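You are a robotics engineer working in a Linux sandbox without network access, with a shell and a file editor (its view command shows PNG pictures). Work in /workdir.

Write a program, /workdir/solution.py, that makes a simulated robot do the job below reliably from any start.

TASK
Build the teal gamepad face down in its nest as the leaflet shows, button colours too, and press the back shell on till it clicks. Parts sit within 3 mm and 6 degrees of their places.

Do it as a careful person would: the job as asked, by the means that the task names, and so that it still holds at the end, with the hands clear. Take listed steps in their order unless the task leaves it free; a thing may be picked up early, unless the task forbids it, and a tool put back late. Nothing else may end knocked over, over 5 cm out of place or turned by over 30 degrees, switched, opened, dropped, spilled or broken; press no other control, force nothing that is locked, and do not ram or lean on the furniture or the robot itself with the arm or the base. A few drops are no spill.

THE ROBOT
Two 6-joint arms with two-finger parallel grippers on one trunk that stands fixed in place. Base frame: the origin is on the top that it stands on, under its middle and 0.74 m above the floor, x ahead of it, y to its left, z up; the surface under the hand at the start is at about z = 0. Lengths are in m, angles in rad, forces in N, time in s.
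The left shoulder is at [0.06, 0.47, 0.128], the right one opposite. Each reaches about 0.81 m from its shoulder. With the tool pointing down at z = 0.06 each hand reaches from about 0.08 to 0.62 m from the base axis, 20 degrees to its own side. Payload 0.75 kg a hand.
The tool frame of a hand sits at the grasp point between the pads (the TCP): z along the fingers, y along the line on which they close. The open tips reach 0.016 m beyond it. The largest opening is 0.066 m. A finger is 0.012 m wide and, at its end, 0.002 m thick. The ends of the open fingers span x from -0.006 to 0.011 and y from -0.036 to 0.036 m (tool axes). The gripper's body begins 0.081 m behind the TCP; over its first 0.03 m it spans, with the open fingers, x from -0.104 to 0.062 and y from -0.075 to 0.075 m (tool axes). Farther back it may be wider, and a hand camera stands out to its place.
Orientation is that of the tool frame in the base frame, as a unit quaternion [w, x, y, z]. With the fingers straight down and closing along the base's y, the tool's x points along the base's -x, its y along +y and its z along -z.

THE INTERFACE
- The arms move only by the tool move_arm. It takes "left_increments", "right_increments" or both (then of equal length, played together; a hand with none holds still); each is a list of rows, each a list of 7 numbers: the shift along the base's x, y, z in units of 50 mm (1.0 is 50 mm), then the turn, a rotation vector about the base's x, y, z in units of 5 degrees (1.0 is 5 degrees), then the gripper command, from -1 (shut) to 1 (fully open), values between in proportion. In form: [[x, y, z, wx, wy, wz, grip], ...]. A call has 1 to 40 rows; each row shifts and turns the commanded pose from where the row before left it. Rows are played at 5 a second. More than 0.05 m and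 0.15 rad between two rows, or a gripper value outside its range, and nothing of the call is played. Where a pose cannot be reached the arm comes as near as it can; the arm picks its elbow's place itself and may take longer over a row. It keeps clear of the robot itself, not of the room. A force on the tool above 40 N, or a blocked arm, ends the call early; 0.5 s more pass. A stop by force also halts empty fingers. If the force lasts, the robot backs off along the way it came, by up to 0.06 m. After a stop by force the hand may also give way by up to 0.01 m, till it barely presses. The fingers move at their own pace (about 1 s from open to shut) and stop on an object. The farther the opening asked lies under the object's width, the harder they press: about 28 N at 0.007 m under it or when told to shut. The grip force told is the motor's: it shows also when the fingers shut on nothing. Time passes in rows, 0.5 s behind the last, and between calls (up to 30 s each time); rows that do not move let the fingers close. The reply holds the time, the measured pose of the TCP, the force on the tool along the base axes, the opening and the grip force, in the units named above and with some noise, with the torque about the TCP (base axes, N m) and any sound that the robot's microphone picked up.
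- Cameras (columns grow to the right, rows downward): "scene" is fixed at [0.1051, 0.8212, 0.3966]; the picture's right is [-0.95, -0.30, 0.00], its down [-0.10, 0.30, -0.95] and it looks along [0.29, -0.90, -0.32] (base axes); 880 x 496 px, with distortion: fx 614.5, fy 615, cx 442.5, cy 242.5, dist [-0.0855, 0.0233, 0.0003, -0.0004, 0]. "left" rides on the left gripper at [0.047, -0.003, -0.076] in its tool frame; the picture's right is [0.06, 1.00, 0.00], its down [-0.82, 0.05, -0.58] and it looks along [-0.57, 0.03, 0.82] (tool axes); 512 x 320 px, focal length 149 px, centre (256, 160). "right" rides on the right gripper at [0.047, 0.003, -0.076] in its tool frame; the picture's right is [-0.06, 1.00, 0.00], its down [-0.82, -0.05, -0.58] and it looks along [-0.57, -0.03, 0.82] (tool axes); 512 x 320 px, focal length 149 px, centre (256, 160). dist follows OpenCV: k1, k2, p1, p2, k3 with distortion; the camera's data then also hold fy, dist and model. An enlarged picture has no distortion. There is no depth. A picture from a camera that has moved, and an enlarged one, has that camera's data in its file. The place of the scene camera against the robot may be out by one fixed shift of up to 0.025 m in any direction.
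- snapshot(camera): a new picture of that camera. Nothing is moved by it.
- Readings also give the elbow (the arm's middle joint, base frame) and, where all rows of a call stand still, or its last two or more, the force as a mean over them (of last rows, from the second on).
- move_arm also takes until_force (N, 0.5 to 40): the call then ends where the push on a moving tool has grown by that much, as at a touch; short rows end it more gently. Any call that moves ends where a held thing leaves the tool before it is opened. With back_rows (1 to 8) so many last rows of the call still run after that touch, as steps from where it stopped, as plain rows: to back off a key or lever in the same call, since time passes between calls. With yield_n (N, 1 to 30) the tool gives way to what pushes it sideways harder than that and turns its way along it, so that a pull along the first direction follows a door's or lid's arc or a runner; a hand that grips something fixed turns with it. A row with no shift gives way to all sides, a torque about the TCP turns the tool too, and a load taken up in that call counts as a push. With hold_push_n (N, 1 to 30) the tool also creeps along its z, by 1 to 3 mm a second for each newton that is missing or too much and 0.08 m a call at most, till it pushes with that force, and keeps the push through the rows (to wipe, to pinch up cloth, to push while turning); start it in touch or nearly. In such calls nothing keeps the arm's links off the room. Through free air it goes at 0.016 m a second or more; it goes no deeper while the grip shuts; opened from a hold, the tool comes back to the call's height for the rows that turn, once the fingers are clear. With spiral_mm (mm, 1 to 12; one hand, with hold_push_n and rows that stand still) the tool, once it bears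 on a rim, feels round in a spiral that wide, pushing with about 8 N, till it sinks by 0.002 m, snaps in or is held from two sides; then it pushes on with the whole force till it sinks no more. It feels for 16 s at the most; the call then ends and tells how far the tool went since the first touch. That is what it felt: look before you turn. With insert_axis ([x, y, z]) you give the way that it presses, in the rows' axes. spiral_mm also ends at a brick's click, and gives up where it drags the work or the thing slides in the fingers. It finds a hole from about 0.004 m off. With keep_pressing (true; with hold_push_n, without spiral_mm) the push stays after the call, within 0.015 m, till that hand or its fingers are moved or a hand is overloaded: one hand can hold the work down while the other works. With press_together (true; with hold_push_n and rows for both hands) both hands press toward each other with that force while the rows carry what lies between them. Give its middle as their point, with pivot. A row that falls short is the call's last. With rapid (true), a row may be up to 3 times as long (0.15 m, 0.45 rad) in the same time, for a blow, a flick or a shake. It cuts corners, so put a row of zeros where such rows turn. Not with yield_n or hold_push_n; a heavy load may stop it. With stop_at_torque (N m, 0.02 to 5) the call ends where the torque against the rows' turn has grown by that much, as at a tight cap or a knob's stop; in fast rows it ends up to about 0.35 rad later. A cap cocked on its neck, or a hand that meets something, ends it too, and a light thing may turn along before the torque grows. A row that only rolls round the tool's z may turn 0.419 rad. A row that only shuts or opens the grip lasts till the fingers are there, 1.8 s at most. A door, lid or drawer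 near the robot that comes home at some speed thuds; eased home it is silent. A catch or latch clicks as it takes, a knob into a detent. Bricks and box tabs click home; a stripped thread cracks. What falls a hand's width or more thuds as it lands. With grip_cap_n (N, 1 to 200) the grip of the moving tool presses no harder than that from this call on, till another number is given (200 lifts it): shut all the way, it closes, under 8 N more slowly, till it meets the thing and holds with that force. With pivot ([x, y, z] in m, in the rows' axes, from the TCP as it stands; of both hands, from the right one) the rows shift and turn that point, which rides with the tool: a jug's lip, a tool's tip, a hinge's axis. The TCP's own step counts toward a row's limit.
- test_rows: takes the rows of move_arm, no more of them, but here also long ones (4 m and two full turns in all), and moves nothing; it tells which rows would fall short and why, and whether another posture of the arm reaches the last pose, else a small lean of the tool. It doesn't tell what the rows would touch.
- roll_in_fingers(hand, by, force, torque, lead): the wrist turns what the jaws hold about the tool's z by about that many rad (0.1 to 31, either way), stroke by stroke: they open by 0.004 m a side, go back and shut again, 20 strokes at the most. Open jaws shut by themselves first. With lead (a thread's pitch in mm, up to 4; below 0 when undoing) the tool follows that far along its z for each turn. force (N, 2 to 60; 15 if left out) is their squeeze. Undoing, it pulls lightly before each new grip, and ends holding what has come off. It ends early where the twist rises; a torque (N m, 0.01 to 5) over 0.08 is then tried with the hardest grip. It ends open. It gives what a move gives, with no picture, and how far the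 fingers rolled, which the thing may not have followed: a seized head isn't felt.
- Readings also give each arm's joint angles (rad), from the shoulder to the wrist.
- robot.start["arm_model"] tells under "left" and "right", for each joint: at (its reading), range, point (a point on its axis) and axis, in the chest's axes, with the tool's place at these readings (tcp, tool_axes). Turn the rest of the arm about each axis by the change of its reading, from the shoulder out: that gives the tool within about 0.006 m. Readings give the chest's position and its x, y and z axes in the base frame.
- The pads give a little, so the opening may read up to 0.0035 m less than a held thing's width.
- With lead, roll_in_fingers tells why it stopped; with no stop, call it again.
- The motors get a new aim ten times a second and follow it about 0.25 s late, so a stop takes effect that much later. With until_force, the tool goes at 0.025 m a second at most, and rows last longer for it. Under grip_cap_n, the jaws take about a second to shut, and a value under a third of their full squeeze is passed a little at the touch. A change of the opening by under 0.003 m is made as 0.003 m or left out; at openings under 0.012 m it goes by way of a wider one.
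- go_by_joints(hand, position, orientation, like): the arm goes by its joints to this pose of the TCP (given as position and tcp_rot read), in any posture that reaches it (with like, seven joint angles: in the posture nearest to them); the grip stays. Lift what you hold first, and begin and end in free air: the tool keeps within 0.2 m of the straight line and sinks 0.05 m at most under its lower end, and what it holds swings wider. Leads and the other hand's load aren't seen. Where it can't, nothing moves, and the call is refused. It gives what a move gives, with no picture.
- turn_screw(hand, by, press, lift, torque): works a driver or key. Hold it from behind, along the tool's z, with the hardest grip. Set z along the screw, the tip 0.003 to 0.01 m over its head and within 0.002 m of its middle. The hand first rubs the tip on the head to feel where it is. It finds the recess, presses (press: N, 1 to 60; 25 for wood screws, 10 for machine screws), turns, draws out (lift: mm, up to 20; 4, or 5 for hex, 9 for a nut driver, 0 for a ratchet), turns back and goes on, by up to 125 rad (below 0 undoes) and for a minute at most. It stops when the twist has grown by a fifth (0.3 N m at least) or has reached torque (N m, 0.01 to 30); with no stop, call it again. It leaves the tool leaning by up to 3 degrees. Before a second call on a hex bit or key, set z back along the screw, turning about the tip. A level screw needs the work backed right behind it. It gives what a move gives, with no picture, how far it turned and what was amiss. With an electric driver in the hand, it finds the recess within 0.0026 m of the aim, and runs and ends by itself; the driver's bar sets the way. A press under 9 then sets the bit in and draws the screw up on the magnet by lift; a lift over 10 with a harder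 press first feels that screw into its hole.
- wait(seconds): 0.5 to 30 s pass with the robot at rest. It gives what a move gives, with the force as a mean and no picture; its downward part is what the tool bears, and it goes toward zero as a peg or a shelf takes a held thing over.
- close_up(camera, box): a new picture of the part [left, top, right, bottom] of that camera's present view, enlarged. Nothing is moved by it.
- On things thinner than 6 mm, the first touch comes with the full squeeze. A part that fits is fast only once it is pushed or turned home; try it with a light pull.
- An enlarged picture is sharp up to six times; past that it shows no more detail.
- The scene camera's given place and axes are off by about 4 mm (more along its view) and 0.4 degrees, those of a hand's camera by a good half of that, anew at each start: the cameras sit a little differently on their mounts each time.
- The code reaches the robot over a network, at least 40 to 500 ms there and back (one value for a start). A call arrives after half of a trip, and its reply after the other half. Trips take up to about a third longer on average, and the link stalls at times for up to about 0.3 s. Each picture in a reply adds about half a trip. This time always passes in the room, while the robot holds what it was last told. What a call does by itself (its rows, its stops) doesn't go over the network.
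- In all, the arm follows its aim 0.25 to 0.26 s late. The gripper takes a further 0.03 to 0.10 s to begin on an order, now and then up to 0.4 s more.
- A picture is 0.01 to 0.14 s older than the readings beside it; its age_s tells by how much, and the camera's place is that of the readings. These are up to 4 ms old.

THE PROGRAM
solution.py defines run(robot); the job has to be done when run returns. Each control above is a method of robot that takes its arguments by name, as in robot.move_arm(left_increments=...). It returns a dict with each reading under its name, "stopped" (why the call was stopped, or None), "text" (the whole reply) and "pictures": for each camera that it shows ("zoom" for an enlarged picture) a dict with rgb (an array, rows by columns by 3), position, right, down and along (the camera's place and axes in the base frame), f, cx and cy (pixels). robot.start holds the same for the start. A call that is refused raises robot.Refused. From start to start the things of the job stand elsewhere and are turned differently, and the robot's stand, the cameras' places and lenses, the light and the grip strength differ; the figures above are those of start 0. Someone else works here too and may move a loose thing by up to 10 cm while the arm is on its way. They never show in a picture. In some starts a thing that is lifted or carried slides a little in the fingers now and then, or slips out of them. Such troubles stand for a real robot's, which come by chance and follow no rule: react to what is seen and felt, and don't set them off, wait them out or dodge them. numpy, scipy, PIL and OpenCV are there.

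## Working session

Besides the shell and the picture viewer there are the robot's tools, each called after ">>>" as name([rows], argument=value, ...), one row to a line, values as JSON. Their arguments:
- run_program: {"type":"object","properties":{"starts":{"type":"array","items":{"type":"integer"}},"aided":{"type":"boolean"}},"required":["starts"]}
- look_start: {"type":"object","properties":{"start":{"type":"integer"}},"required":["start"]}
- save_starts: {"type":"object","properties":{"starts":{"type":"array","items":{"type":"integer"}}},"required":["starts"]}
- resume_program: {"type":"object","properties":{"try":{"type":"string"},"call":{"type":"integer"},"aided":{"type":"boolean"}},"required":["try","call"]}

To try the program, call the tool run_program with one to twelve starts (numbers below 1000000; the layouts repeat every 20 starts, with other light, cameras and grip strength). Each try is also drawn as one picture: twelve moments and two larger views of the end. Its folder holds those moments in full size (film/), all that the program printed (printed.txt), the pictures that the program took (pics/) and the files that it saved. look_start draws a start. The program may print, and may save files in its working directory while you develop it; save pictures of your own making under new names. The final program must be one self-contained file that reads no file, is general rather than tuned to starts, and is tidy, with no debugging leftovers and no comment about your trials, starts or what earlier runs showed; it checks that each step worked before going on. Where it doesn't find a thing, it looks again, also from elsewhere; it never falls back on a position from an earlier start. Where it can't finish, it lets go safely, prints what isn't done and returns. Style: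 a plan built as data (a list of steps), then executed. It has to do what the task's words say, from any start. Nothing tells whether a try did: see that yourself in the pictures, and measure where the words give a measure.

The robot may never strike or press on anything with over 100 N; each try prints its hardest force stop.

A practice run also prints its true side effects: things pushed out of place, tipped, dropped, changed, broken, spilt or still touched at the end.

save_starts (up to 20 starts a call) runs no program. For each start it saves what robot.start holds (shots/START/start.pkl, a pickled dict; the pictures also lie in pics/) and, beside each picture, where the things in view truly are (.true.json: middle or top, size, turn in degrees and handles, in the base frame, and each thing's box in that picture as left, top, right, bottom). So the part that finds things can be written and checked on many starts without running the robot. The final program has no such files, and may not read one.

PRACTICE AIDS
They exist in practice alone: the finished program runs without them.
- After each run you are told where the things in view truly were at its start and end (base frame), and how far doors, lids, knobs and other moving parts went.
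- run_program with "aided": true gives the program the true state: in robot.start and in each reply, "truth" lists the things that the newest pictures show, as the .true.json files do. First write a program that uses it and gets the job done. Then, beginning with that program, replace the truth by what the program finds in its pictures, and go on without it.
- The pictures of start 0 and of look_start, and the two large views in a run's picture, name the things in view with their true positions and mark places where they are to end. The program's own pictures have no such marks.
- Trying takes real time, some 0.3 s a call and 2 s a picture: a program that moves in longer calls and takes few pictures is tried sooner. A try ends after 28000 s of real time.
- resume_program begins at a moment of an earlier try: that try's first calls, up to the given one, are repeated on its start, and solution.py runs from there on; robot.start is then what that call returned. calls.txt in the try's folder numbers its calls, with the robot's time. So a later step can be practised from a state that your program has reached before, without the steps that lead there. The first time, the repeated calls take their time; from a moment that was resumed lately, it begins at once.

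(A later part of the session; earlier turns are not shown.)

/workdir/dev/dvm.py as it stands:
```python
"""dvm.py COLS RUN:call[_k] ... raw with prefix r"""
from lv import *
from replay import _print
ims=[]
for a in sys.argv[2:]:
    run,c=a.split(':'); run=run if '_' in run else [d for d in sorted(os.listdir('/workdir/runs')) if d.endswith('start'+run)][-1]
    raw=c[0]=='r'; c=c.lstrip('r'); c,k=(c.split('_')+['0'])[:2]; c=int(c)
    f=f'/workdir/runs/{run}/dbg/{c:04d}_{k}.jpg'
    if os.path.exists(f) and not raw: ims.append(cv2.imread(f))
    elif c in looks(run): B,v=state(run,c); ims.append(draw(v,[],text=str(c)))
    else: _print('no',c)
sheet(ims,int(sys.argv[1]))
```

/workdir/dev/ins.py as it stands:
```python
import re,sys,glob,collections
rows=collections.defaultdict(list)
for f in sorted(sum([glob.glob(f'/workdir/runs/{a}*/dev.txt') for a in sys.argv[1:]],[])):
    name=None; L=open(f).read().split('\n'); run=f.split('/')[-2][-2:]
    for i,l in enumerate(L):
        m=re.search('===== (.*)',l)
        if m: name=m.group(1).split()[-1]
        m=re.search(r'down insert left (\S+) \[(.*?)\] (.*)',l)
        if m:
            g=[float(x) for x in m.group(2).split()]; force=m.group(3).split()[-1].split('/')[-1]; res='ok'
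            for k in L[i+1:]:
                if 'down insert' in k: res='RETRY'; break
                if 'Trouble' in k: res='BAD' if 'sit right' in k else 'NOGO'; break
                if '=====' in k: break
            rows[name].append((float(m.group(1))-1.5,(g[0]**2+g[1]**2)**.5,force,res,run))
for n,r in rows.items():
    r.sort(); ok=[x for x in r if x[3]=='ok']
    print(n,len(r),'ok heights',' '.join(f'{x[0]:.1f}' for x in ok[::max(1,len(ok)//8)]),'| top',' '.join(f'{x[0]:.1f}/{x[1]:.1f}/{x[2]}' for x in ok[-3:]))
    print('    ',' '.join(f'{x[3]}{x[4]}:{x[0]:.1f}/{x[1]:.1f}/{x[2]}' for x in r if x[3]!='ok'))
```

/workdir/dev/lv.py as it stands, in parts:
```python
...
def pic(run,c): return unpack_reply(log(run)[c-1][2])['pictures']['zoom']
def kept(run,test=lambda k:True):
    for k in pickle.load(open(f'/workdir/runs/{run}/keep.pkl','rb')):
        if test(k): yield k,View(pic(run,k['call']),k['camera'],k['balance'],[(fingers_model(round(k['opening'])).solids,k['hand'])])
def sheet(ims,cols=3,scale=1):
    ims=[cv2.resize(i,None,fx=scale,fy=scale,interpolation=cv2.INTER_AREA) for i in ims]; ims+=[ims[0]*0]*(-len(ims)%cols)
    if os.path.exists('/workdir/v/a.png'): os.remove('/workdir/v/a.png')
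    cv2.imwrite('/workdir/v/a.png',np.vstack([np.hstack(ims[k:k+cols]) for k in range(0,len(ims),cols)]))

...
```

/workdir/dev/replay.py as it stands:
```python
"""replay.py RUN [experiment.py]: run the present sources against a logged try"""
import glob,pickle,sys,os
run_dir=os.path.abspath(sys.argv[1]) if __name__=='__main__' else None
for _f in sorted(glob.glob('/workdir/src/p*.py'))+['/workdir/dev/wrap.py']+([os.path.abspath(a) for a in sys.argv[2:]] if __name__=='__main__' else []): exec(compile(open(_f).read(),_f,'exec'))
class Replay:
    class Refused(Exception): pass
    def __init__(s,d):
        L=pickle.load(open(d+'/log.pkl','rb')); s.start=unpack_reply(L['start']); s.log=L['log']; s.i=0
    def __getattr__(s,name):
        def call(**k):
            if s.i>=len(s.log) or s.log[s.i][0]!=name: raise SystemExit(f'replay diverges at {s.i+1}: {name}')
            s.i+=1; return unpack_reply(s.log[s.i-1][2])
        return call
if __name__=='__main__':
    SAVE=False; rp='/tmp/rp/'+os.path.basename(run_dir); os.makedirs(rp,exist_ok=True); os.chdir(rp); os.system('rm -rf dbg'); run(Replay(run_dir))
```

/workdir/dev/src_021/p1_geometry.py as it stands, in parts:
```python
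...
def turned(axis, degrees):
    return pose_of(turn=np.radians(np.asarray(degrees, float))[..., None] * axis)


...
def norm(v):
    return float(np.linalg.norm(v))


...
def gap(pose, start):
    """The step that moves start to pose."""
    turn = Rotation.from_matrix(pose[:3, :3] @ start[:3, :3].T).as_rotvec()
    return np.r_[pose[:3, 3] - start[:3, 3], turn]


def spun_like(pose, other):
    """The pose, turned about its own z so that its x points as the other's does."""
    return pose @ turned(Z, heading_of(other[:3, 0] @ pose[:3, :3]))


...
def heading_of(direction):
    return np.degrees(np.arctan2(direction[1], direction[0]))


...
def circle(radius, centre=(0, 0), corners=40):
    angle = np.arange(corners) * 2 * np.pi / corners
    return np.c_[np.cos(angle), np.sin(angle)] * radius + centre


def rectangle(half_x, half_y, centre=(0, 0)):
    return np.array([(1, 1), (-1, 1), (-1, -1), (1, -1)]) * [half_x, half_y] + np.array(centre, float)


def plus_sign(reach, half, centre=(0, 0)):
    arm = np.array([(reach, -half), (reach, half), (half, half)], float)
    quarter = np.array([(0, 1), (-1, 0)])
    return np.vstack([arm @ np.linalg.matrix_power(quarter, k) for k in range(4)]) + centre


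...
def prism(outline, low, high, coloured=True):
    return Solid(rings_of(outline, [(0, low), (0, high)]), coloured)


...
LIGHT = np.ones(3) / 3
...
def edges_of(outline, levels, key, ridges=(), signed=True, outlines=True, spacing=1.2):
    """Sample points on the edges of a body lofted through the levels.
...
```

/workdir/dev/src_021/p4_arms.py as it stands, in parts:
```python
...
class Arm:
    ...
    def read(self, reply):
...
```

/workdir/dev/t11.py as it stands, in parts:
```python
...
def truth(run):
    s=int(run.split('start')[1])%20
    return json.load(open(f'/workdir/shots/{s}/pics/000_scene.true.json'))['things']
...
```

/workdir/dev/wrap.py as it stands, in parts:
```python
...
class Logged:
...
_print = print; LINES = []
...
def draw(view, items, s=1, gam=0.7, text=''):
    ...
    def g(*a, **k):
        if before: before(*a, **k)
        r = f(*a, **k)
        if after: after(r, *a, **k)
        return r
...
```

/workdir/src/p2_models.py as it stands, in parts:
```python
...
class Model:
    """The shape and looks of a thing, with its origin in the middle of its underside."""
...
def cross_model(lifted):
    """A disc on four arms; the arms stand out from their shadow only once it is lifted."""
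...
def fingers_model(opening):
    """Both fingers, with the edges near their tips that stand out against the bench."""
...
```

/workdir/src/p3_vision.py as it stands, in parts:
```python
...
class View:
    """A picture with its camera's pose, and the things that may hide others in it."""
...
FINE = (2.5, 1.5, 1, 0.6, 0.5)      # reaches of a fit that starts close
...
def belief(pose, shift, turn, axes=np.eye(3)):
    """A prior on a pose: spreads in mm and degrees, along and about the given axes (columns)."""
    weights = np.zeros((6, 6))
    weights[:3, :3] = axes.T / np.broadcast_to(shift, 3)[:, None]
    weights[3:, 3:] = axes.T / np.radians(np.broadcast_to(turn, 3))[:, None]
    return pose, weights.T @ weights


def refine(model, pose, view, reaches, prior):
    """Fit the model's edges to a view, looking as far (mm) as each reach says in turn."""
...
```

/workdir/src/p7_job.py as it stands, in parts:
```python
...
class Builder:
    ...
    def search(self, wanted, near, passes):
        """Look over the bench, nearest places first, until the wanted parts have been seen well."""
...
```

View /workdir/runs/022_start11/film.png

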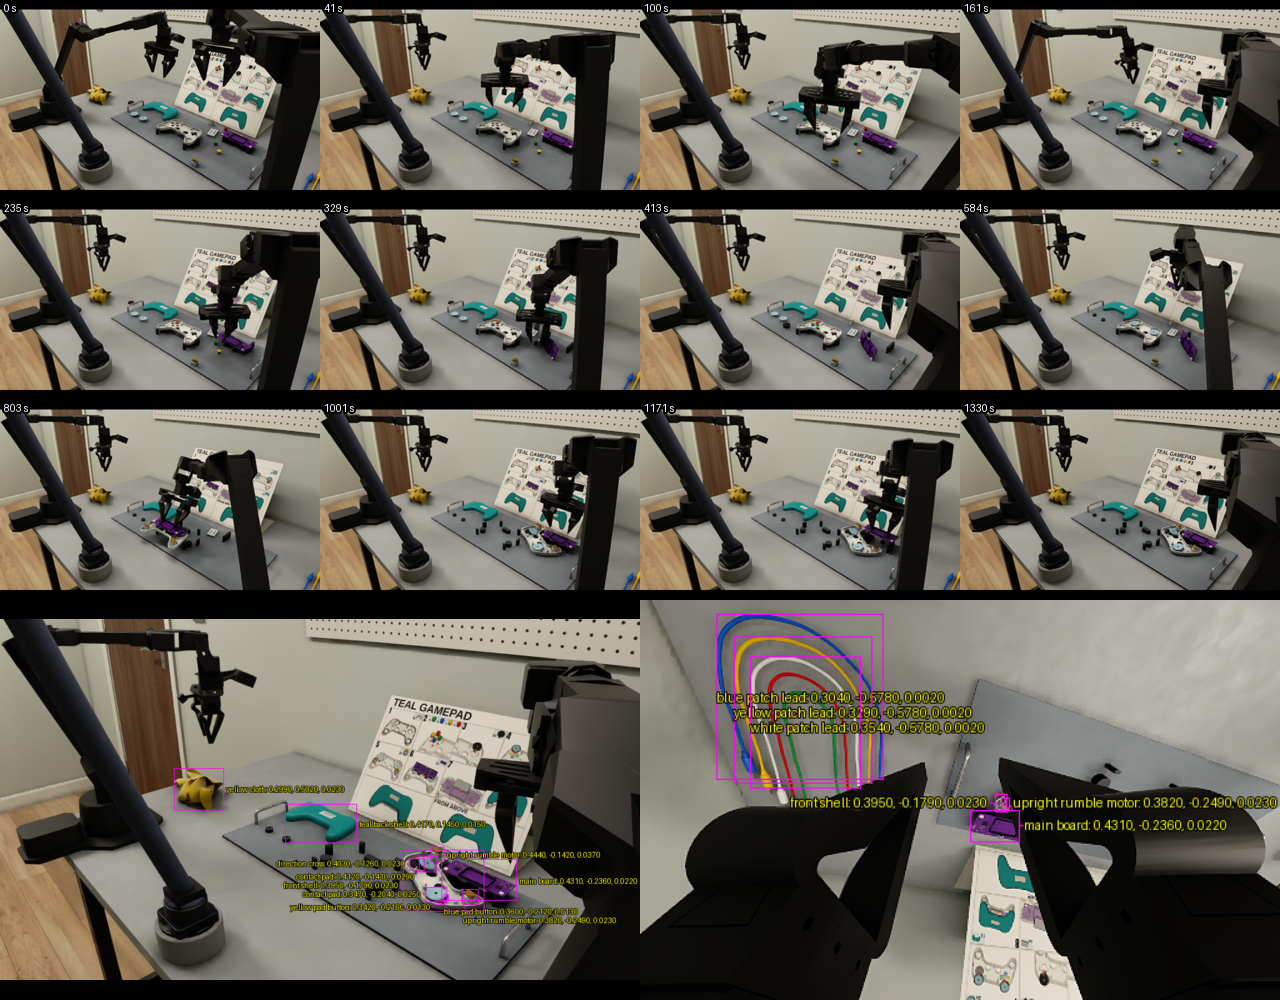

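```bash
cd /workdir; head -30 runs/022_start11/dev.txt | cut -c1-220; cat runs/022_start11/printed.txt | head -5; ls runs/022_start11 runs/022_start11/film
```

```text
[0 0s] ===== main board
[7 745s] located [ 371.5 -215.2   27.9] tilt 76.1 yaw -40.9 s0.56
[7 745s] plan right final c6.4 w54.6 o66.0 pick az -37 lean -51 put az 0 lean 25 q3 0.85
[9 755s]   approach q0.59 n264 [ 1.5 -2.3  0.6 -3.4 -3.   0.4] 
[14 763s]   down pick left 0.1 [ 0.2 -0.2  0.1 -0.1 -0.3  0.1] 33.0/1.7/3 16.1/0.9/5 7.0/0.4/1 1.7/1.3/2 0.1/0.2/3
[16 766s]   grip 53.5
[20 774s]   see_shell q0.99 n171 [-0.  -0.1 -0.4 -0.1  0.1  0.3] 
[23 779s]   measure_load q0.74 n189 [-1.  -0.   0.4 -0.7  0.4 -0. ] 
[23 779s]   measure_load q0.74 n189 [-1.  -0.1  0.4 -0.8  1.  -0.1] 
[30 788s]   down insert left 6.4 [ 0.7  0.6  6.4  0.3 -0.  -0.5] 18.6/1.3/-2 10.6/0.5/-0 8.8/0.5/3 7.9/0.9/6 7.1/0.7/7 6.4/1.0/9
[34 794s]   see_shell q0.06 n201 [ 0.1 -0.1 -0.1  0.  -0.  -0.2] 
[37 798s]   see_shell q0.36 n116 [ 5.  -2.1  0.9 -0.   0.1  0.1] 
[40 803s]   see_shell q0.03 n167 [ 0.2 -0.   0.1  0.  -0.  -0. ] 
[40 803s] >>> Trouble: the front shell is not where it was.
[41 804s]   grip 53.5
[44 814s]   measure_load q0.67 n188 [-0.4 -0.1 -0.1  0.1 -2.2  0. ] 
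[44 814s]   measure_load q0.71 n187 [-0.2 -0.1 -0.3  0.2 -4.2  0.1] 
[51 825s]   down set_down left 0.6 [ 0.1 -1.6  0.6 -0.2  0.4 -0.2] 21.0/1.7/-2 9.4/0.4/3 7.2/0.8/3 5.3/1.0/3 4.1/0.8/1 0.7/1.7/3 0.6/1.6/7
[55 832s]   see_shell q0.04 n269 [-0.2 -0.  -0.  -0.   0.  -0.2] 
[58 837s]   see_shell q0.08 n274 [-0.3  1.1  0.  -0.   0.  -0.2] 
[59 837s] ===== main board
[61 842s] located [ 428.  -231.7   31.8] tilt 0.1 yaw -180.0 s0.75
[61 842s] plan right final c1.5 w34.6 o46.6 pick az -90 lean 0 put az 90 lean -0 q3 1.24
[65 857s]   approach q0.89 n255 [-0.2  0.6 -0.  -0.   0.2  0.1] 
[69 862s]   down pick left 0.1 [ 0.  -0.   0.1  0.  -0.   0. ] 10.4/0.7/3 5.2/1.0/4 1.7/0.3/4 0.1/0.1/3
[71 865s]   grip 33.5
[75 876s]   see_shell q0.03 n145 [ 0.2  0.1  0.1 -0.  -0.  -0.1] 
[78 882s]   see_shell q0.10 n149 [-1.5  0.1  0.1 -0.  -0.  -0. ] 
[81 887s]   see_shell q0.01 n149 [-0.   0.   0.1  0.  -0.   0.2] 
[81 887s] >>> Trouble: the front shell is not where it was.
[40] Trouble: the front shell is not where it was.
[81] Trouble: the front shell is not where it was.
[122] Trouble: the front shell is not where it was.
[163] Trouble: the front shell is not where it was.
[203] Trouble: the front shell is not where it was.
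runs/022_start11:
calls.txt
dbg
dev.txt
film
film.png
keep.pkl
log.pkl
looks.pkl
pics
printed.txt
solution.py

runs/022_start11/film:
00_0s.png
01_41s.png
02_100s.png
03_161s.png
04_235s.png
05_329s.png
06_413s.png
07_584s.png
08_803s.png
09_1001s.png
10_1171s.png
11_1330s.png
```

```bash
cd /workdir; python3 dev/ins.py 021; echo; python3 dev/ins.py 018 019 | grep -A1 "^board"; grep -h "down insert" <(for r in runs/021_*; do awk '/===== main board/{f=1} /===== battery/{f=0} f' $r/dev.txt; done) | cut -c1-200; awk '/===== blue/{f=1} /===== cross/{f=0} f' runs/021_start11/dev.txt | cut -c1-200
```

```text
button 49 ok heights -3.2 -2.3 -2.2 -2.0 -1.8 -1.6 -1.3 -1.1 | top -1.0/1.3/11 -0.9/1.2/9 0.1/0.2/12
     RETRY50:0.6/1.8/8 RETRY14:2.4/0.9/9 RETRY18:2.6/1.5/12 RETRY18:2.9/1.5/14 RETRY47:3.0/2.6/12 RETRY50:3.1/0.5/10 RETRY18:3.7/1.9/10 RETRY49:3.8/2.5/8 RETRY50:4.0/1.3/9
cross 27 ok heights -2.2 -1.7 -1.3 -1.2 -1.1 -1.1 -1.0 -0.9 -0.9 -0.2 | top -0.9/0.1/7 -0.9/0.5/10 -0.2/1.3/15
     RETRY49:2.3/5.0/16 RETRY17:3.9/1.3/12 RETRY55:4.0/0.1/11 RETRY17:4.1/1.2/10 RETRY55:4.1/2.9/16 RETRY17:4.2/0.2/11 RETRY55:4.3/0.2/13 RETRY55:4.5/2.6/15 RETRY49:4.6/2.0/8 RETRY55:4.8/0.8/11 RETRY55:4.9/0.7/14 RETRY17:4.9/3.0/13 RETRY55:5.0/2.7/13 NOGO55:5.1/1.9/12 RETRY49:5.3/5.1/10 RETRY55:5.4/1.9/11 RETRY17:5.4/2.6/11
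pad 20 ok heights -1.3 -1.2 -1.0 -1.0 -0.9 -0.9 -0.8 -0.7 -0.6 -0.3 | top -0.5/1.4/10 -0.3/0.4/11 -0.2/0.8/13
     
motor 17 ok heights -1.7 -1.6 -1.4 -1.4 -1.4 -1.4 -1.3 -1.3 -1.1 -1.0 -0.9 -0.7 -0.7 -0.4 -0.4 | top -0.7/0.7/12 -0.4/0.3/12 -0.4/1.3/13
     RETRY14:0.6/1.7/8 RETRY42:4.5/0.5/8
board 7 ok heights -1.3 -1.1 -1.0 -1.0 -1.0 -0.9 | top -1.0/0.5/7 -1.0/0.8/11 -0.9/0.5/2
     RETRY18:3.8/0.3/10
battery 9 ok heights -1.3 -1.2 -1.0 -0.9 -0.9 -0.4 | top -0.9/0.3/8 -0.9/0.8/8 -0.4/0.9/8
     RETRY14:0.9/1.3/10 RETRY47:1.3/1.7/8 RETRY49:1.5/1.3/9
shell 11 ok heights -1.2 -0.8 -0.6 -0.5 -0.2 0.4 | top -0.5/1.5/11 -0.2/0.6/8 0.4/0.4/10
     RETRY18:1.8/1.3/11 RETRY49:4.0/1.3/13 RETRY18:4.1/1.6/13 RETRY49:4.5/0.7/8 RETRY49:5.9/2.6/11

board 9 ok heights -2.2 -1.4 -1.3 -1.2 -0.9 -0.9 -0.8 -0.6 | top -0.9/1.0/8 -0.8/0.0/10 -0.6/0.7/8
     BAD22:3.6/3.3/16
[438 751s]   down insert left 0.2 [ 0.   0.5  0.2  0.2 -0.   0. ] 17.8/0.6/4 14.7/0.3/3 11.4/1.0/3 10.0/1.1/-0 9.7/0.5/2 9.3/0.7/3 5.9/0.3/3 2.5/0.4/2 0.2/0.5/6
[422 664s]   down insert left 5.3 [ 0.3 -0.   5.2 -0.6 -0.1  0.2] 17.6/1.2/0 12.9/0.4/3 9.5/0.4/-0 8.2/0.5/1 5.9/0.3/3 5.5/0.6/5 5.3/0.5/10
[437 684s]   down insert left 0.6 [-0.5 -0.2  0.6 -0.3  0.1 -0. ] 24.6/0.8/-2 15.6/0.7/3 14.4/0.6/-2 9.1/1.8/1 8.9/1.9/1 6.8/1.0/3 4.8/0.8/4 0.6/0.5/2
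[439 879s]   down insert left 0.4 [-0.9  0.3  0.4  0.   0.2  0.2] 19.9/0.8/4 14.9/1.0/3 13.6/0.7/3 9.9/0.6/3 7.2/1.0/4 4.9/1.1/3 1.5/1.0/3 0.4/1.0/7
[427 821s]   down insert left 0.5 [ 0.3  0.7  0.3 -0.  -0.3  0.4] 18.8/0.4/1 14.3/0.1/3 13.3/0.4/3 10.7/0.8/2 8.0/0.9/3 4.9/0.4/2 1.7/0.3/3 1.1/0.2/8 0.8/0.5/9 0.5/0.8/11
[379 689s]   down insert left 0.5 [0.3 0.4 0.3 0.3 0.  0.1] 18.7/1.4/2 15.3/1.0/-1 12.1/1.1/-1 11.5/1.5/2 10.0/0.8/2 7.7/0.5/2 3.5/0.4/3 1.5/0.4/3 0.8/0.2/10 0.5/0.5/7
[545 974s]   down insert left 0.5 [ 0.2 -0.2  0.2  0.2 -0.1  0. ] 18.9/0.7/3 15.3/0.1/4 12.4/0.1/3 11.4/0.6/4 8.5/0.3/3 5.2/0.3/4 3.0/1.1/4 1.2/0.6/10 0.5/0.2/11
[126 267s] ===== blue button
[128 269s] located [390.5 -56.9   6.2] tilt 0.0 yaw -1.1 s0.87
[128 269s] plan right final c1.2 w14 o26.0 pick az 14 lean -5 put az 15 lean -5 q3 1.08
[131 278s]   approach q0.83 n81 [-1.5  1.4  0.1 -0.   0.1 -0. ] 
[136 285s]   down pick left 0.0 [-0.  -1.2  0.  -0.2  0.1 -0. ] 19.3/0.4/2 10.3/1.0/4 4.6/0.8/3 1.6/1.3/1 0.0/1.2/-2
[138 288s]   grip 12.5
[142 293s]   see_shell q0.99 n310 [-1.   0.5 -0.2 -0.1 -0.  -0.1] 
[143 293s]   measure_load q0.95 n61 [-0.5 -0.1  0.3  0.2  0.3 -0.2] 
[151 305s]   down insert left -0.6 [-0.2 -0.1 -0.6  0.1  0.  -0.1] 13.6/1.0/-1 8.6/0.3/-1 10.2/1.3/-1 9.1/0.5/-1 7.6/0.5/0 4.8/0.6/5 1.1/0.4/3 -0.6/0.2/4
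[155 312s]   see_shell q0.99 n314 [ 0.2  0.3 -0.4 -0.1 -0.  -0.1] 
[156 312s]   check q0.97 n45 [ 0.4 -0.4 -0.7 -0.1 -0.4  0.7] across 0.3 along 0.8
[156 312s] ===== green button
[158 316s] located [ 371.5 -171.6    5.7] tilt 0.0 yaw 2.3 s0.91
[158 316s] plan right final c1.2 w14 o26.0 pick az 32 lean -5 put az 105 lean -5 q3 1.11
[161 324s]   approach q0.90 n80 [-1.  -1.5  0.6 -0.1  0.2  0.1] 
[165 329s]   down pick left 0.2 [-0.2  0.1  0.2 -0.1  0.2 -0.2] 14.2/4.1/7 12.2/4.1/8 2.6/6.8/2 0.2/0.3/3
[167 332s]   grip 12.5
[171 340s]   see_shell q0.98 n165 [ 0.7 -0.8 -0.1  0.1  0.1  0.1] 
[172 340s]   measure_load q0.89 n62 [ 0.   0.1  0.5 -0.8  0.5  0.6] 
[179 350s]   down insert left -0.3 [-0.3  0.3 -0.3  0.  -0.1  0.1] 14.0/1.1/1 10.9/0.8/-1 11.1/0.9/-1 7.4/0.7/3 4.5/0.8/2 2.8/0.5/4 -0.3/0.4/3
[183 356s]   see_shell q0.92 n227 [0.4 0.1 0.1 0.1 0.3 0.1] 
[184 356s]   check q0.87 n47 [-0.7  0.  -0.8  0.7  0.7  1. ] across 0.6 along 0.8
```

```bash
cd /workdir; for s in 55 17 49; do awk '/===== cross/{f=1} /===== left pad/{f=0} f' runs/021_start$s/dev.txt | grep -v see_shell | cut -c1-170 | sed 's/  */ /g' | awk '!/down insert/{print; next} {n=split($0,a," "); printf "%s %s left %s ...", a[1],a[4],a[6]; for(i=n-3;i<=n;i++) printf " %s",a[i]; print ""}'; echo; done | head -100
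```

```text
[181 378s] ===== cross
[185 386s] located [222.4 39.3 4.5] tilt 0.0 yaw 2.9 s0.85
[185 386s] plan right final c2.2 w30 o42.0 pick az 93 lean -15 put az -0 lean -15 q3 1.95
[188 391s] approach q0.93 n124 [ 0.2 -0.5 0.4 0.1 0.1 -0.2] 
[193 399s] down pick left -0.8 [ 1.1 0.4 -0.8 -0.2 -0.3 -0.4] 13.1/0.8/3 6.7/0.4/4 3.2/0.1/4 1.2/0.7/3 -0.8/1.2/1
[195 402s] grip 28.4
[197 404s] measure_load q0.95 n106 [-0.2 -0.1 0. -0. -0.1 0.1] 
[197 404s] plan right final c2.2 w30 o42.0 pick - put az 10 lean -15 q3 1.98
[197 404s] turn [223.8 38. 25.2] tilt 0.1 yaw -7.6
[201 412s] measure_load q0.89 n105 [ 0. 0. 0.1 -0. 0.1 0. ] 
[208 insert left 6.4 ... 10.8/0.7/2 9.7/0.7/3 6.8/0.9/7 6.4/0.7/14
[211 424s] measure_load q0.91 n105 [-0. 0. 0. -0. -0.1 0.1] 
[218 insert left 5.5 ... 10.4/0.8/4 8.5/0.2/4 6.6/0.4/10 5.5/0.3/11
[221 437s] measure_load q0.91 n105 [ 0. 0. -0. 0. -0. 0.1] 
[228 insert left 6.3 ... 10.6/0.4/4 9.5/0.3/-1 6.4/0.8/4 6.3/0.9/11
[232 452s] measure_load q0.94 n105 [-0. 0. 0. -0. -0.1 0.1] 
[240 insert left 5.6 ... 8.6/0.5/3 7.1/0.7/4 6.4/1.5/10 5.6/2.7/16
[244 468s] measure_load q0.90 n105 [ 0.1 0. 0. -0.1 0.7 0.2] 
[251 insert left 6.9 ... 11.0/0.3/3 9.3/0.3/4 6.9/0.6/4 6.9/1.8/11
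[255 483s] measure_load q0.89 n105 [ 0.1 -0. -0.1 0. 0.4 -0. ] 
[262 insert left 6.6 ... 10.4/0.5/4 9.5/0.7/5 6.9/1.0/8 6.6/2.0/12
[264 498s] >>> Trouble: the cross does not go into its place.
[265 499s] grip 28.4
[268 505s] measure_load q0.82 n105 [ 0.2 -0. -0.1 0.1 0.5 -0.1] 
[274 514s] down set_down left 0.5 [ 0.1 1. 0.5 0.1 -0.1 0.1] 14.9/0.2/2 10.5/0.6/3 5.6/1.2/2 5.4/0.4/4 3.5/1.3/3 0.5/1.0/4
[278 520s] ===== cross
[280 524s] located [270.2 46. 4.6] tilt 0.0 yaw -30.1 s0.79
[280 524s] plan right final c2.9 w30 o42.0 pick az -15 lean -15 put az 15 lean -15 q3 1.99
[283 532s] approach q0.95 n124 [-0.1 0.9 0. -0.2 -0.3 -0.1] 
[289 541s] down pick left -0.8 [-0.4 0.1 -0.8 -0.1 -0.1 0.2] 13.3/0.3/3 7.0/0.4/4 2.7/0.3/3 1.3/0.5/0 1.3/0.5/-1 -0.8/0.4/0
[291 544s] grip 28.4
[293 546s] measure_load q0.88 n104 [ 0.3 -0.1 -0.6 -0.1 -0.4 0.2] 
[293 546s] plan right final c3.8 w30 o42.0 pick - put az 7 lean -15 q3 1.97
[293 546s] turn [269.2 46.6 23.9] tilt 0.6 yaw -22.3
[297 552s] measure_load q0.93 n105 [-0. 0. -0.1 -0. 0.2 -0. ] 
[303 insert left 6.5 ... 11.7/0.2/4 9.7/0.8/3 7.3/1.1/4 6.5/2.2/13
[307 565s] measure_load q0.87 n105 [ 0.1 0. -0. -0. 0.8 0. ] 
[314 insert left 6.0 ... 11.2/1.0/3 9.2/0.6/4 6.6/1.8/6 6.0/2.8/15
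[318 580s] measure_load q0.88 n105 [ 0.1 0. -0.1 -0. 0.5 0. ] 
[325 insert left 5.8 ... 10.9/0.7/4 8.4/0.2/4 6.3/0.3/6 5.8/0.3/13
[328 594s] measure_load q0.89 n105 [ 0. -0. -0.1 0. 0.1 -0.1] 
[338 insert left 0.6 ... 6.3/0.2/4 3.2/0.3/4 1.0/0.4/5 0.6/0.4/10
[343 615s] check q0.96 n93 [ 0.5 -0.1 -0.6 0.1 -0.1 -0.3] across 0.2 along 0.7

[187 355s] ===== cross
[189 359s] located [252.5 127.6 4.4] tilt 0.0 yaw 0.3 s0.77
[189 359s] plan right final c2.9 w30 o42.0 pick az 90 lean -20 put az -1 lean -20 q3 1.88
[192 363s] approach q0.79 n125 [-0.2 -0.1 -0. 0. 0. -0. ] 
[197 369s] down pick left -4.5 [-2.4 -3.3 -4.5 -1. 0.4 0.7] 17.6/1.9/4 4.2/2.1/-1 2.4/0.9/2 1.6/1.3/4 -4.5/4.1/-0
[198 372s] >>> Trouble: the fingers do not get around the cross.
[200 375s] ===== cross
[206 393s] located [252.2 128.4 4.5] tilt 0.0 yaw 0.2 s0.71
[206 393s] plan right final c3.7 w30 o42.0 pick az 105 lean -25 put az 14 lean -25 q3 1.99
[209 397s] approach q0.85 n125 [ 0.4 -0.7 -0.2 0.1 0.2 -0. ] 
[213 402s] down pick left -0.7 [ 0.4 -1. -0.7 -0.2 0.1 -0.1] 11.7/0.7/2 6.3/1.3/4 2.7/0.6/3 -0.7/1.0/-0
[215 405s] grip 28.6
[217 407s] measure_load q0.83 n116 [-0.6 -0. 0.2 -0. 0.1 0.1] 
[217 407s] plan right final c3.7 w30 o42.0 pick - put az 13 lean -25 q3 1.99
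[217 407s] turn [252. 128.2 27.6] tilt 0.4 yaw 1.6
[221 414s] measure_load q0.83 n118 [ 0. -0. 0.2 -0. -0. 0. ] 
[229 insert left 5.4 ... 7.9/1.3/3 6.7/0.4/3 6.3/0.4/9 5.4/1.3/12
[233 427s] measure_load q0.81 n118 [ 0.2 0.1 -0.1 -0.1 1.1 0.6] 
[240 insert left 5.7 ... 10.4/0.5/4 9.6/0.1/4 7.5/0.7/4 5.7/0.3/11
[243 439s] measure_load q0.79 n115 [ 0.2 -0. -0.2 0. 0.8 -0.1] 
[243 439s] measure_load q0.77 n115 [ 0.2 -0. -0.3 0. 0.9 -0.1] 
[249 insert left 6.9 ... 11.3/0.6/3 9.6/0.5/3 6.6/0.9/5 6.9/2.2/11
[253 450s] measure_load q0.82 n115 [ 0.1 -0. -0.1 -0. 0.5 -0. ] 
[261 insert left 5.6 ... 8.4/0.6/3 6.8/0.9/6 6.0/0.9/7 5.6/1.2/10
[264 463s] measure_load q0.80 n116 [ 0.3 -0. -0.1 0. 1.9 -0.2] 
[271 insert left 6.4 ... 9.0/1.0/4 7.6/0.3/0 6.6/1.4/6 6.4/2.2/13
[275 476s] measure_load q0.85 n116 [ 0.1 -0. -0.2 0. 0.3 -0.1] 
[285 insert left 1.3 ... 4.6/0.8/4 2.1/0.8/5 1.7/1.1/10 1.3/1.1/15
[290 495s] check q0.92 n93 [ 0.6 0.1 -0.7 0. -0.1 -0.6] across 0.1 along 0.9

[206 437s] ===== cross
[208 441s] located [228.5 -23.3 5.4] tilt 0.0 yaw -2.3 s0.81
[208 441s] plan right final c2.2 w30 o42.0 pick az 88 lean -15 put az -0 lean -15 q3 1.64
[211 448s] approach q0.80 n124 [-0.2 -0.4 -0.2 0. 0. -0.2] 
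[216 456s] down pick left 0.2 [ 0.5 -0.6 0.2 0. -0.1 -0.1] 12.2/3.6/3 7.7/2.1/4 3.6/0.6/4 1.9/0.4/3 0.2/0.8/4
[218 458s] grip 28.5
[220 461s] measure_load q0.79 n104 [ 0. -0.1 0. -0.1 0.4 0.2] 
[220 461s] measure_load q0.79 n104 [ 0. -0.1 0. -0.1 0.4 0.1] 
[220 461s] plan right final c2.9 w30 o42.0 pick - put az 25 lean -15 q3 1.72
[220 461s] turn [227. -23.5 30.9] tilt 0.1 yaw -28.3
[224 468s] measure_load q0.79 n104 [-0. 0. 0.1 -0. -0. -0.1] 
[224 468s] measure_load q0.79 n104 [-0. 0. 0.1 -0. -0.1 -0.1] 
[231 insert left 6.8 ... 8.7/0.5/1 7.5/1.5/3 7.1/1.7/6 6.8/2.8/10
[235 482s] measure_load q0.79 n105 [ 0.1 0. -0. -0. 0.7 0. ] 
[235 482s] measure_load q0.79 n105 [ 0.2 0. -0.1 -0. 0.9 -0. ] 
[243 insert left 6.1 ... 9.0/1.5/2 7.1/0.9/3 6.5/1.6/7 6.1/2.0/8
[247 499s] measure_load q0.80 n105 [ 0.1 -0. -0.1 -0. 0.6 -0. ] 
[258 insert left 3.8 ... 6.1/1.9/6 5.9/2.7/7 4.4/3.5/6 3.8/4.7/1
[262 521s] measure_load q0.81 n105 [ 0.1 0.2 -0.3 -0.8 1.9 2.1] 
[271 insert left 0.4 ... 5.0/1.9/4 1.5/2.0/4 0.9/1.9/6 0.4/2.1/11
[276 542s] check q0.95 n91 [ 0.8 -0.1 -0.8 0.1 0.1 0.3] across 0.5 along 1.1
```

```bash
cd /workdir/dev; python3 dvm.py 3 55:197 55:r197 55:r201 17:217 17:r217 17:r221 49:220 49:r220 49:r224
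```

```text
(no output)
```

View /workdir/v/a.png

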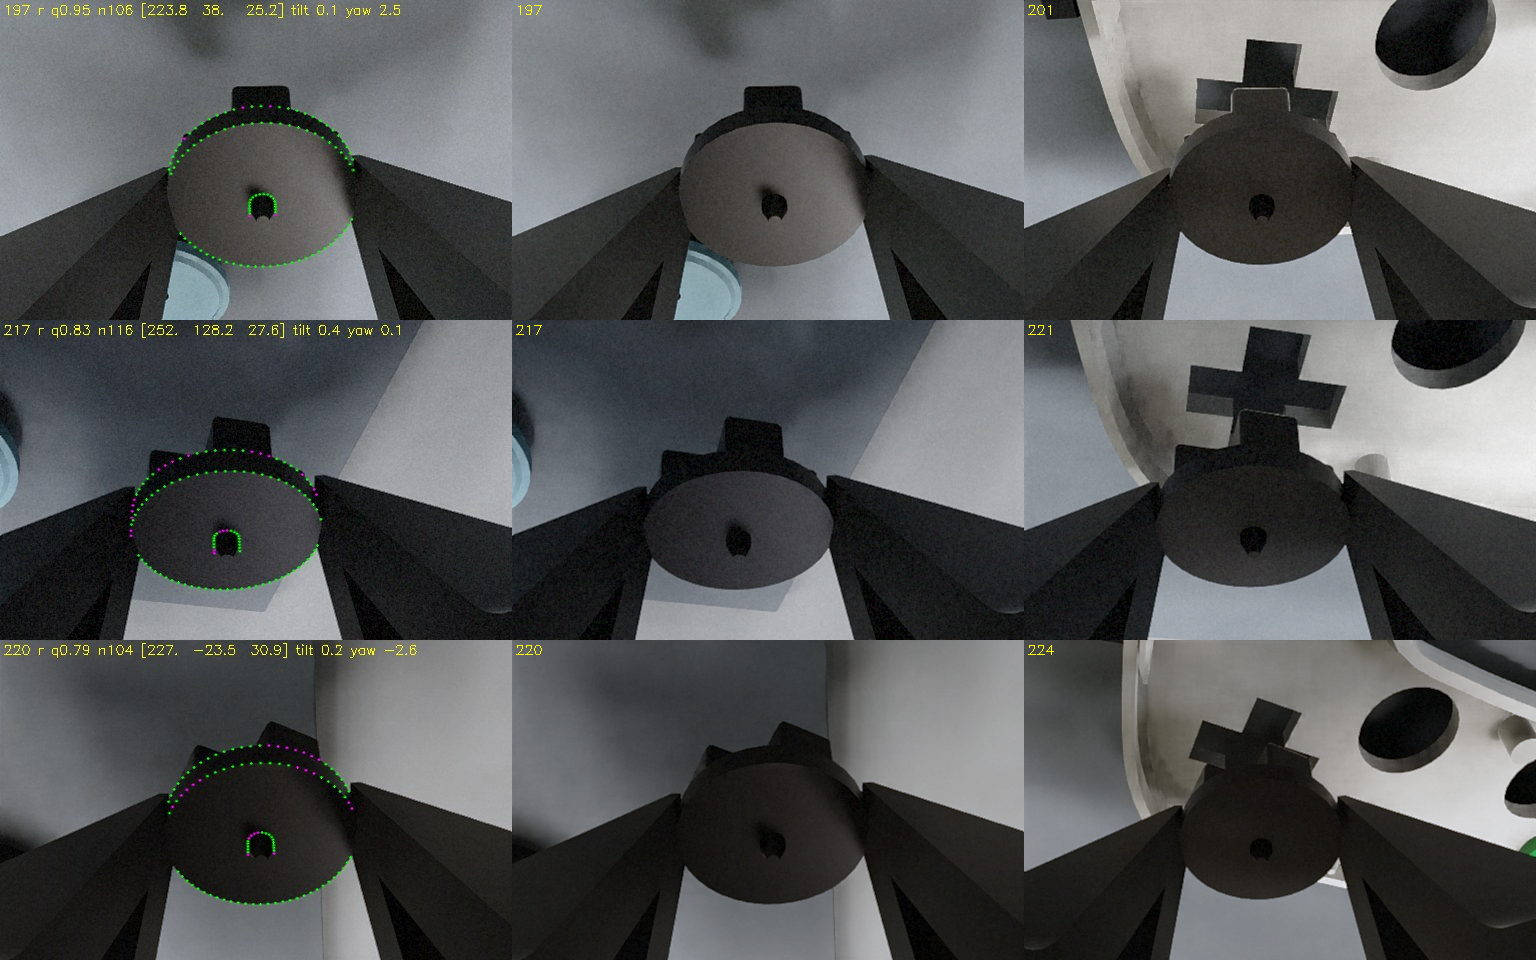

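```bash
cd /workdir/dev; cat > t14.py <<'E'
from lv import *
from replay import _print
from t11 import truth
import re,glob
F='/tmp/cross.pkl'
if not os.path.exists(F):
    D=[]
    for run in sorted(os.listdir('/workdir/runs')):
        if run[:3] not in('018','019','021'): continue
        L=open(f'/workdir/runs/{run}/dev.txt').read()
        m=re.search(r'\[(\d+) \d+s\]   turn .* yaw (\S+)',L)
        if not m: continue
        c=int(m[1]); t=[t for t in truth(run) if 'cross' in t['name']]
        if not t: continue
        for k,v in kept(run,lambda k:k['call']==c): D.append((run,k,v,t[0],float(m[2]))); break
    pickle.dump([(r,k,pic(r,k['call']),t,y) for r,k,v,t,y in D],open(F,'wb'))
D=[(r,k,View(p,k['camera'],k['balance'],[(fingers_model(round(k['opening'])).solids,k['hand'])]),t,y) for r,k,p,t,y in pickle.load(open(F,'rb'))]
def w(a): return (a+45)%90-45
if __name__=='__main__':
    _print(D[0][3])
    M=cross_model(True); ims=[]
    for r,k,v,t,y in D:
        ty=t.get('turn_deg',t.get('turn'))
        pose=k['pose']
        fits=[refine(M,s,v,FINE[2:],belief(s,0.5,(1,1,4))) for s in pose@turned(Z,np.arange(-45,45,5))]
        f=max(fits,key=lambda f:f.quality)
        _print(r,'logged err %.1f'%w(y-ty),'now %.1f'%w(heading_of(f.pose[:3,0])-ty),'q%.2f n%d'%(f.quality,f.count),'moved %.0f'%norm(pose[:2,3]-np.array(t['centre'][:2])*1000),'shell %.1f'%heading_of(k['shell'][:3,0]))
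        P=spun_like(pose,turned(Z,ty)); ims.append(draw(v,[(M,P)],text=r)[30:290,106:406])
    sheet(ims[:15],5)
E
python3 t14.py
```

```text
{'name': 'direction cross', 'centre': [0.234, 0.289, 0.014], 'size': [0.03, 0.03, 0.017], 'yaw': 38.0, 'tilt': 0, 'foot_top_z': [0.006, 0.023], 'box': [472, 424, 502, 451]}Traceback (most recent call last):
  File "/workdir/dev/t14.py", line 27, in <module>
    _print(r,'logged err %.1f'%w(y-ty),'now %.1f'%w(heading_of(f.pose[:3,0])-ty),'q%.2f n%d'%(f.quality,f.count),'moved %.0f'%norm(pose[:2,3]-np.array(t['centre'][:2])*1000),'shell %.1f'%heading_of(k['shell'][:3,0]))
                                 ~^~~
TypeError: unsupported operand type(s) for -: 'float' and 'NoneType'
```

View /workdir/v/a.png

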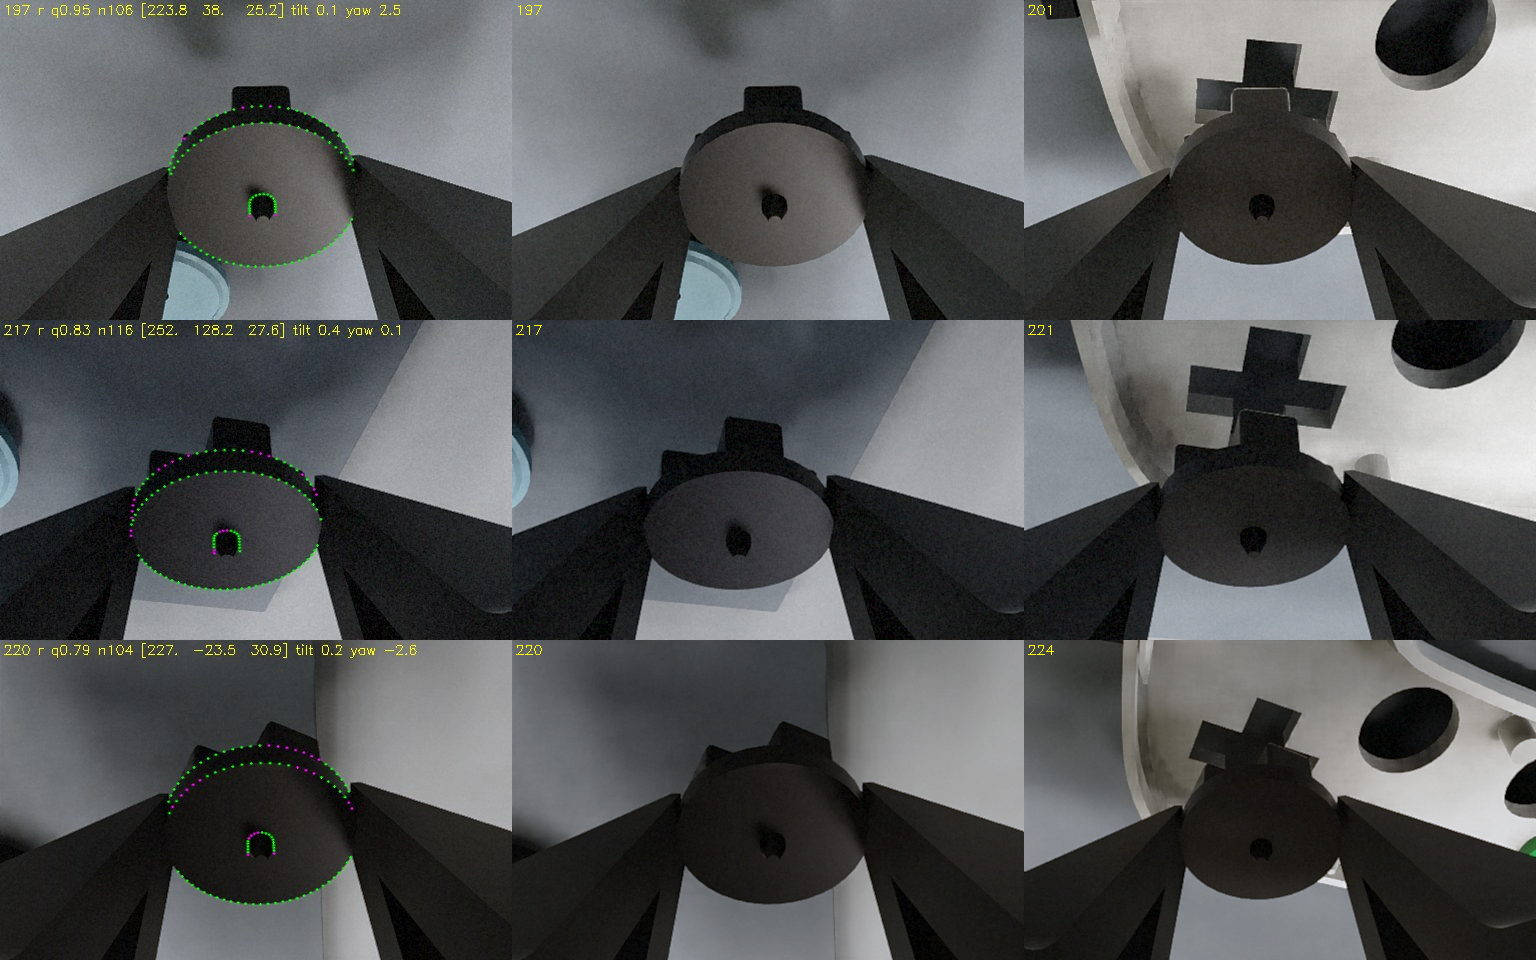

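```bash
cd /workdir/dev; sed -i "s/ty=t.get('turn_deg',t.get('turn'))/ty=t['yaw']/; /_print(D\[0\]\[3\])/d" t14.py; python3 t14.py
```

```text
018_start20 logged err -0.6 now -2.0 q0.66 n179 moved 3 shell 0.8
018_start23 logged err 2.4 now 2.8 q0.60 n206 moved 6 shell 0.3
018_start33 logged err 2.1 now 3.5 q0.59 n186 moved 1 shell 0.4
019_start21 logged err -3.2 now -3.2 q0.65 n184 moved 5 shell -0.4
019_start22 logged err -1.6 now -2.7 q0.69 n175 moved 12 shell -0.6
019_start24 logged err -2.1 now -3.7 q0.56 n199 moved 7 shell 0.1
019_start27 logged err 1.1 now 2.9 q0.64 n169 moved 2 shell 0.1
019_start29 logged err -0.7 now 3.3 q0.73 n167 moved 5 shell -0.1
019_start30 logged err 0.2 now -0.3 q0.66 n178 moved 5 shell 0.4
019_start32 logged err -1.3 now -1.4 q0.69 n180 moved 7 shell 0.2
019_start36 logged err -3.1 now -3.3 q0.70 n192 moved 4 shell 0.8
019_start40 logged err -0.2 now -0.7 q0.66 n168 moved 2 shell 0.8
021_start11 logged err -0.9 now -0.9 q0.64 n174 moved 7 shell 0.4
021_start14 logged err -2.6 now -2.6 q0.59 n211 moved 4 shell -0.6
021_start17 logged err 1.6 now 1.6 q0.64 n213 moved 2 shell -1.0
021_start18 logged err -2.0 now 2.4 q0.56 n189 moved 5 shell 0.2
021_start42 logged err -2.3 now -2.3 q0.66 n182 moved 12 shell -0.6
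021_start47 logged err 2.3 now 2.3 q0.74 n169 moved 3 shell 0.1
021_start49 logged err 3.7 now 3.7 q0.68 n177 moved 6 shell -0.3
021_start5 logged err -2.8 now -2.9 q0.69 n185 moved 5 shell 0.4
021_start50 logged err -1.7 now -1.7 q0.68 n179 moved 5 shell 0.5
021_start55 logged err -7.6 now -7.6 q0.70 n171 moved 5 shell -0.1
```

View /workdir/v/a.png

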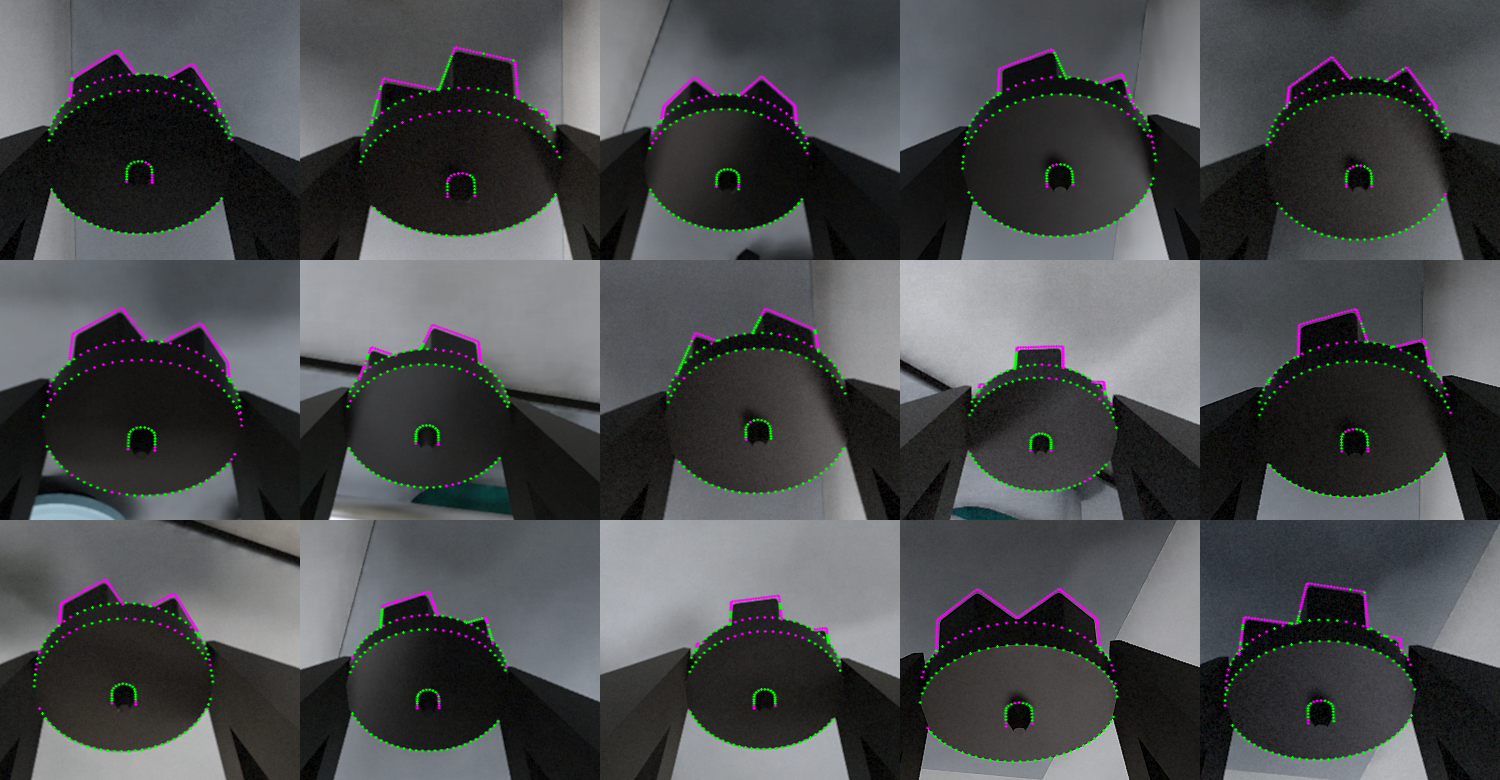

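```bash
cd /workdir/dev; cat > t15.py <<'E'
from t14 import *
from replay import _print
def mk(reach,half,low,d0=9,d1=13,R=15):
    solids = [prism(circle(R, corners=24), d0, d1), prism(rectangle(reach, half), low, d0), prism(rectangle(half, reach), low, d0), prism(circle(2, corners=12), d1, 17)]
    nub = edges_of(circle(2, corners=20), [(0, d1), (0, 16)], LIGHT, signed=False, spacing=0.6)
    edges = [edges_of(circle(R, corners=72), [(0, d0), (0, d1)], LIGHT, ridges=[1], signed=False), nub[nub["at"][:, 2] < 16]]
    edges.append(edges_of(plus_sign(reach, half), [(0, low), (0, d0)], -LIGHT, spacing=0.5))
    return Model(solids, np.concatenate(edges), "dark")
def ev(*p):
    M=mk(*p); Q=[];E=[];Tl=[]
    for r,k,v,t,y in D:
        s=spun_like(k['pose'],turned(Z,t['yaw']))
        f=refine(M,s,v,(1,.6,.5,.5),belief(s,1,(2,2,8))); Q.append(f.quality); E.append(w(heading_of(f.pose[:3,0])-t['yaw'])); g=gap(f.pose,s); Tl.append(g[3:]@k['hand'][:3,1]*57.3)
    _print(p,'q %.3f'%np.mean(Q),'err %.2f+-%.2f'%(np.mean(E),np.std(E)),'tilt %.2f'%np.mean(Tl),flush=True); return np.mean(Q)
if __name__=='__main__':
  for p in [(13,4.5,0),(12.5,4,0),(12.6,4.1,0),(12.75,4.25,0),(12.75,4.25,.5),(12.5,4.25,0),(13,4.25,.7),(13,4,.7),(12.5,4,.5),(12,4,0),(12.4,3.9,0),(12.5,4,-.5)]: ev(*p)
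E
python3 t15.py
```

```text
(13, 4.5, 0) q 0.705 err -0.53+-1.44 tilt -0.75
(12.5, 4, 0) q 0.785 err 0.26+-0.71 tilt 0.29
(12.6, 4.1, 0) q 0.825 err 0.36+-0.60 tilt 0.06
(12.75, 4.25, 0) q 0.852 err 0.32+-0.61 tilt -0.32
(12.75, 4.25, 0.5) q 0.871 err 0.23+-0.59 tilt 0.27
(12.5, 4.25, 0) q 0.810 err 0.45+-0.80 tilt 0.23
(13, 4.25, 0.7) q 0.807 err 0.03+-0.94 tilt -0.12
(13, 4, 0.7) q 0.776 err 0.07+-0.97 tilt -0.10
(12.5, 4, 0.5) q 0.782 err 0.38+-1.07 tilt 0.77
(12, 4, 0) q 0.664 err -0.03+-1.08 tilt 0.32
(12.4, 3.9, 0) q 0.764 err 0.26+-0.77 tilt 0.53
(12.5, 4, -0.5) q 0.722 err 0.27+-1.05 tilt -0.19
```

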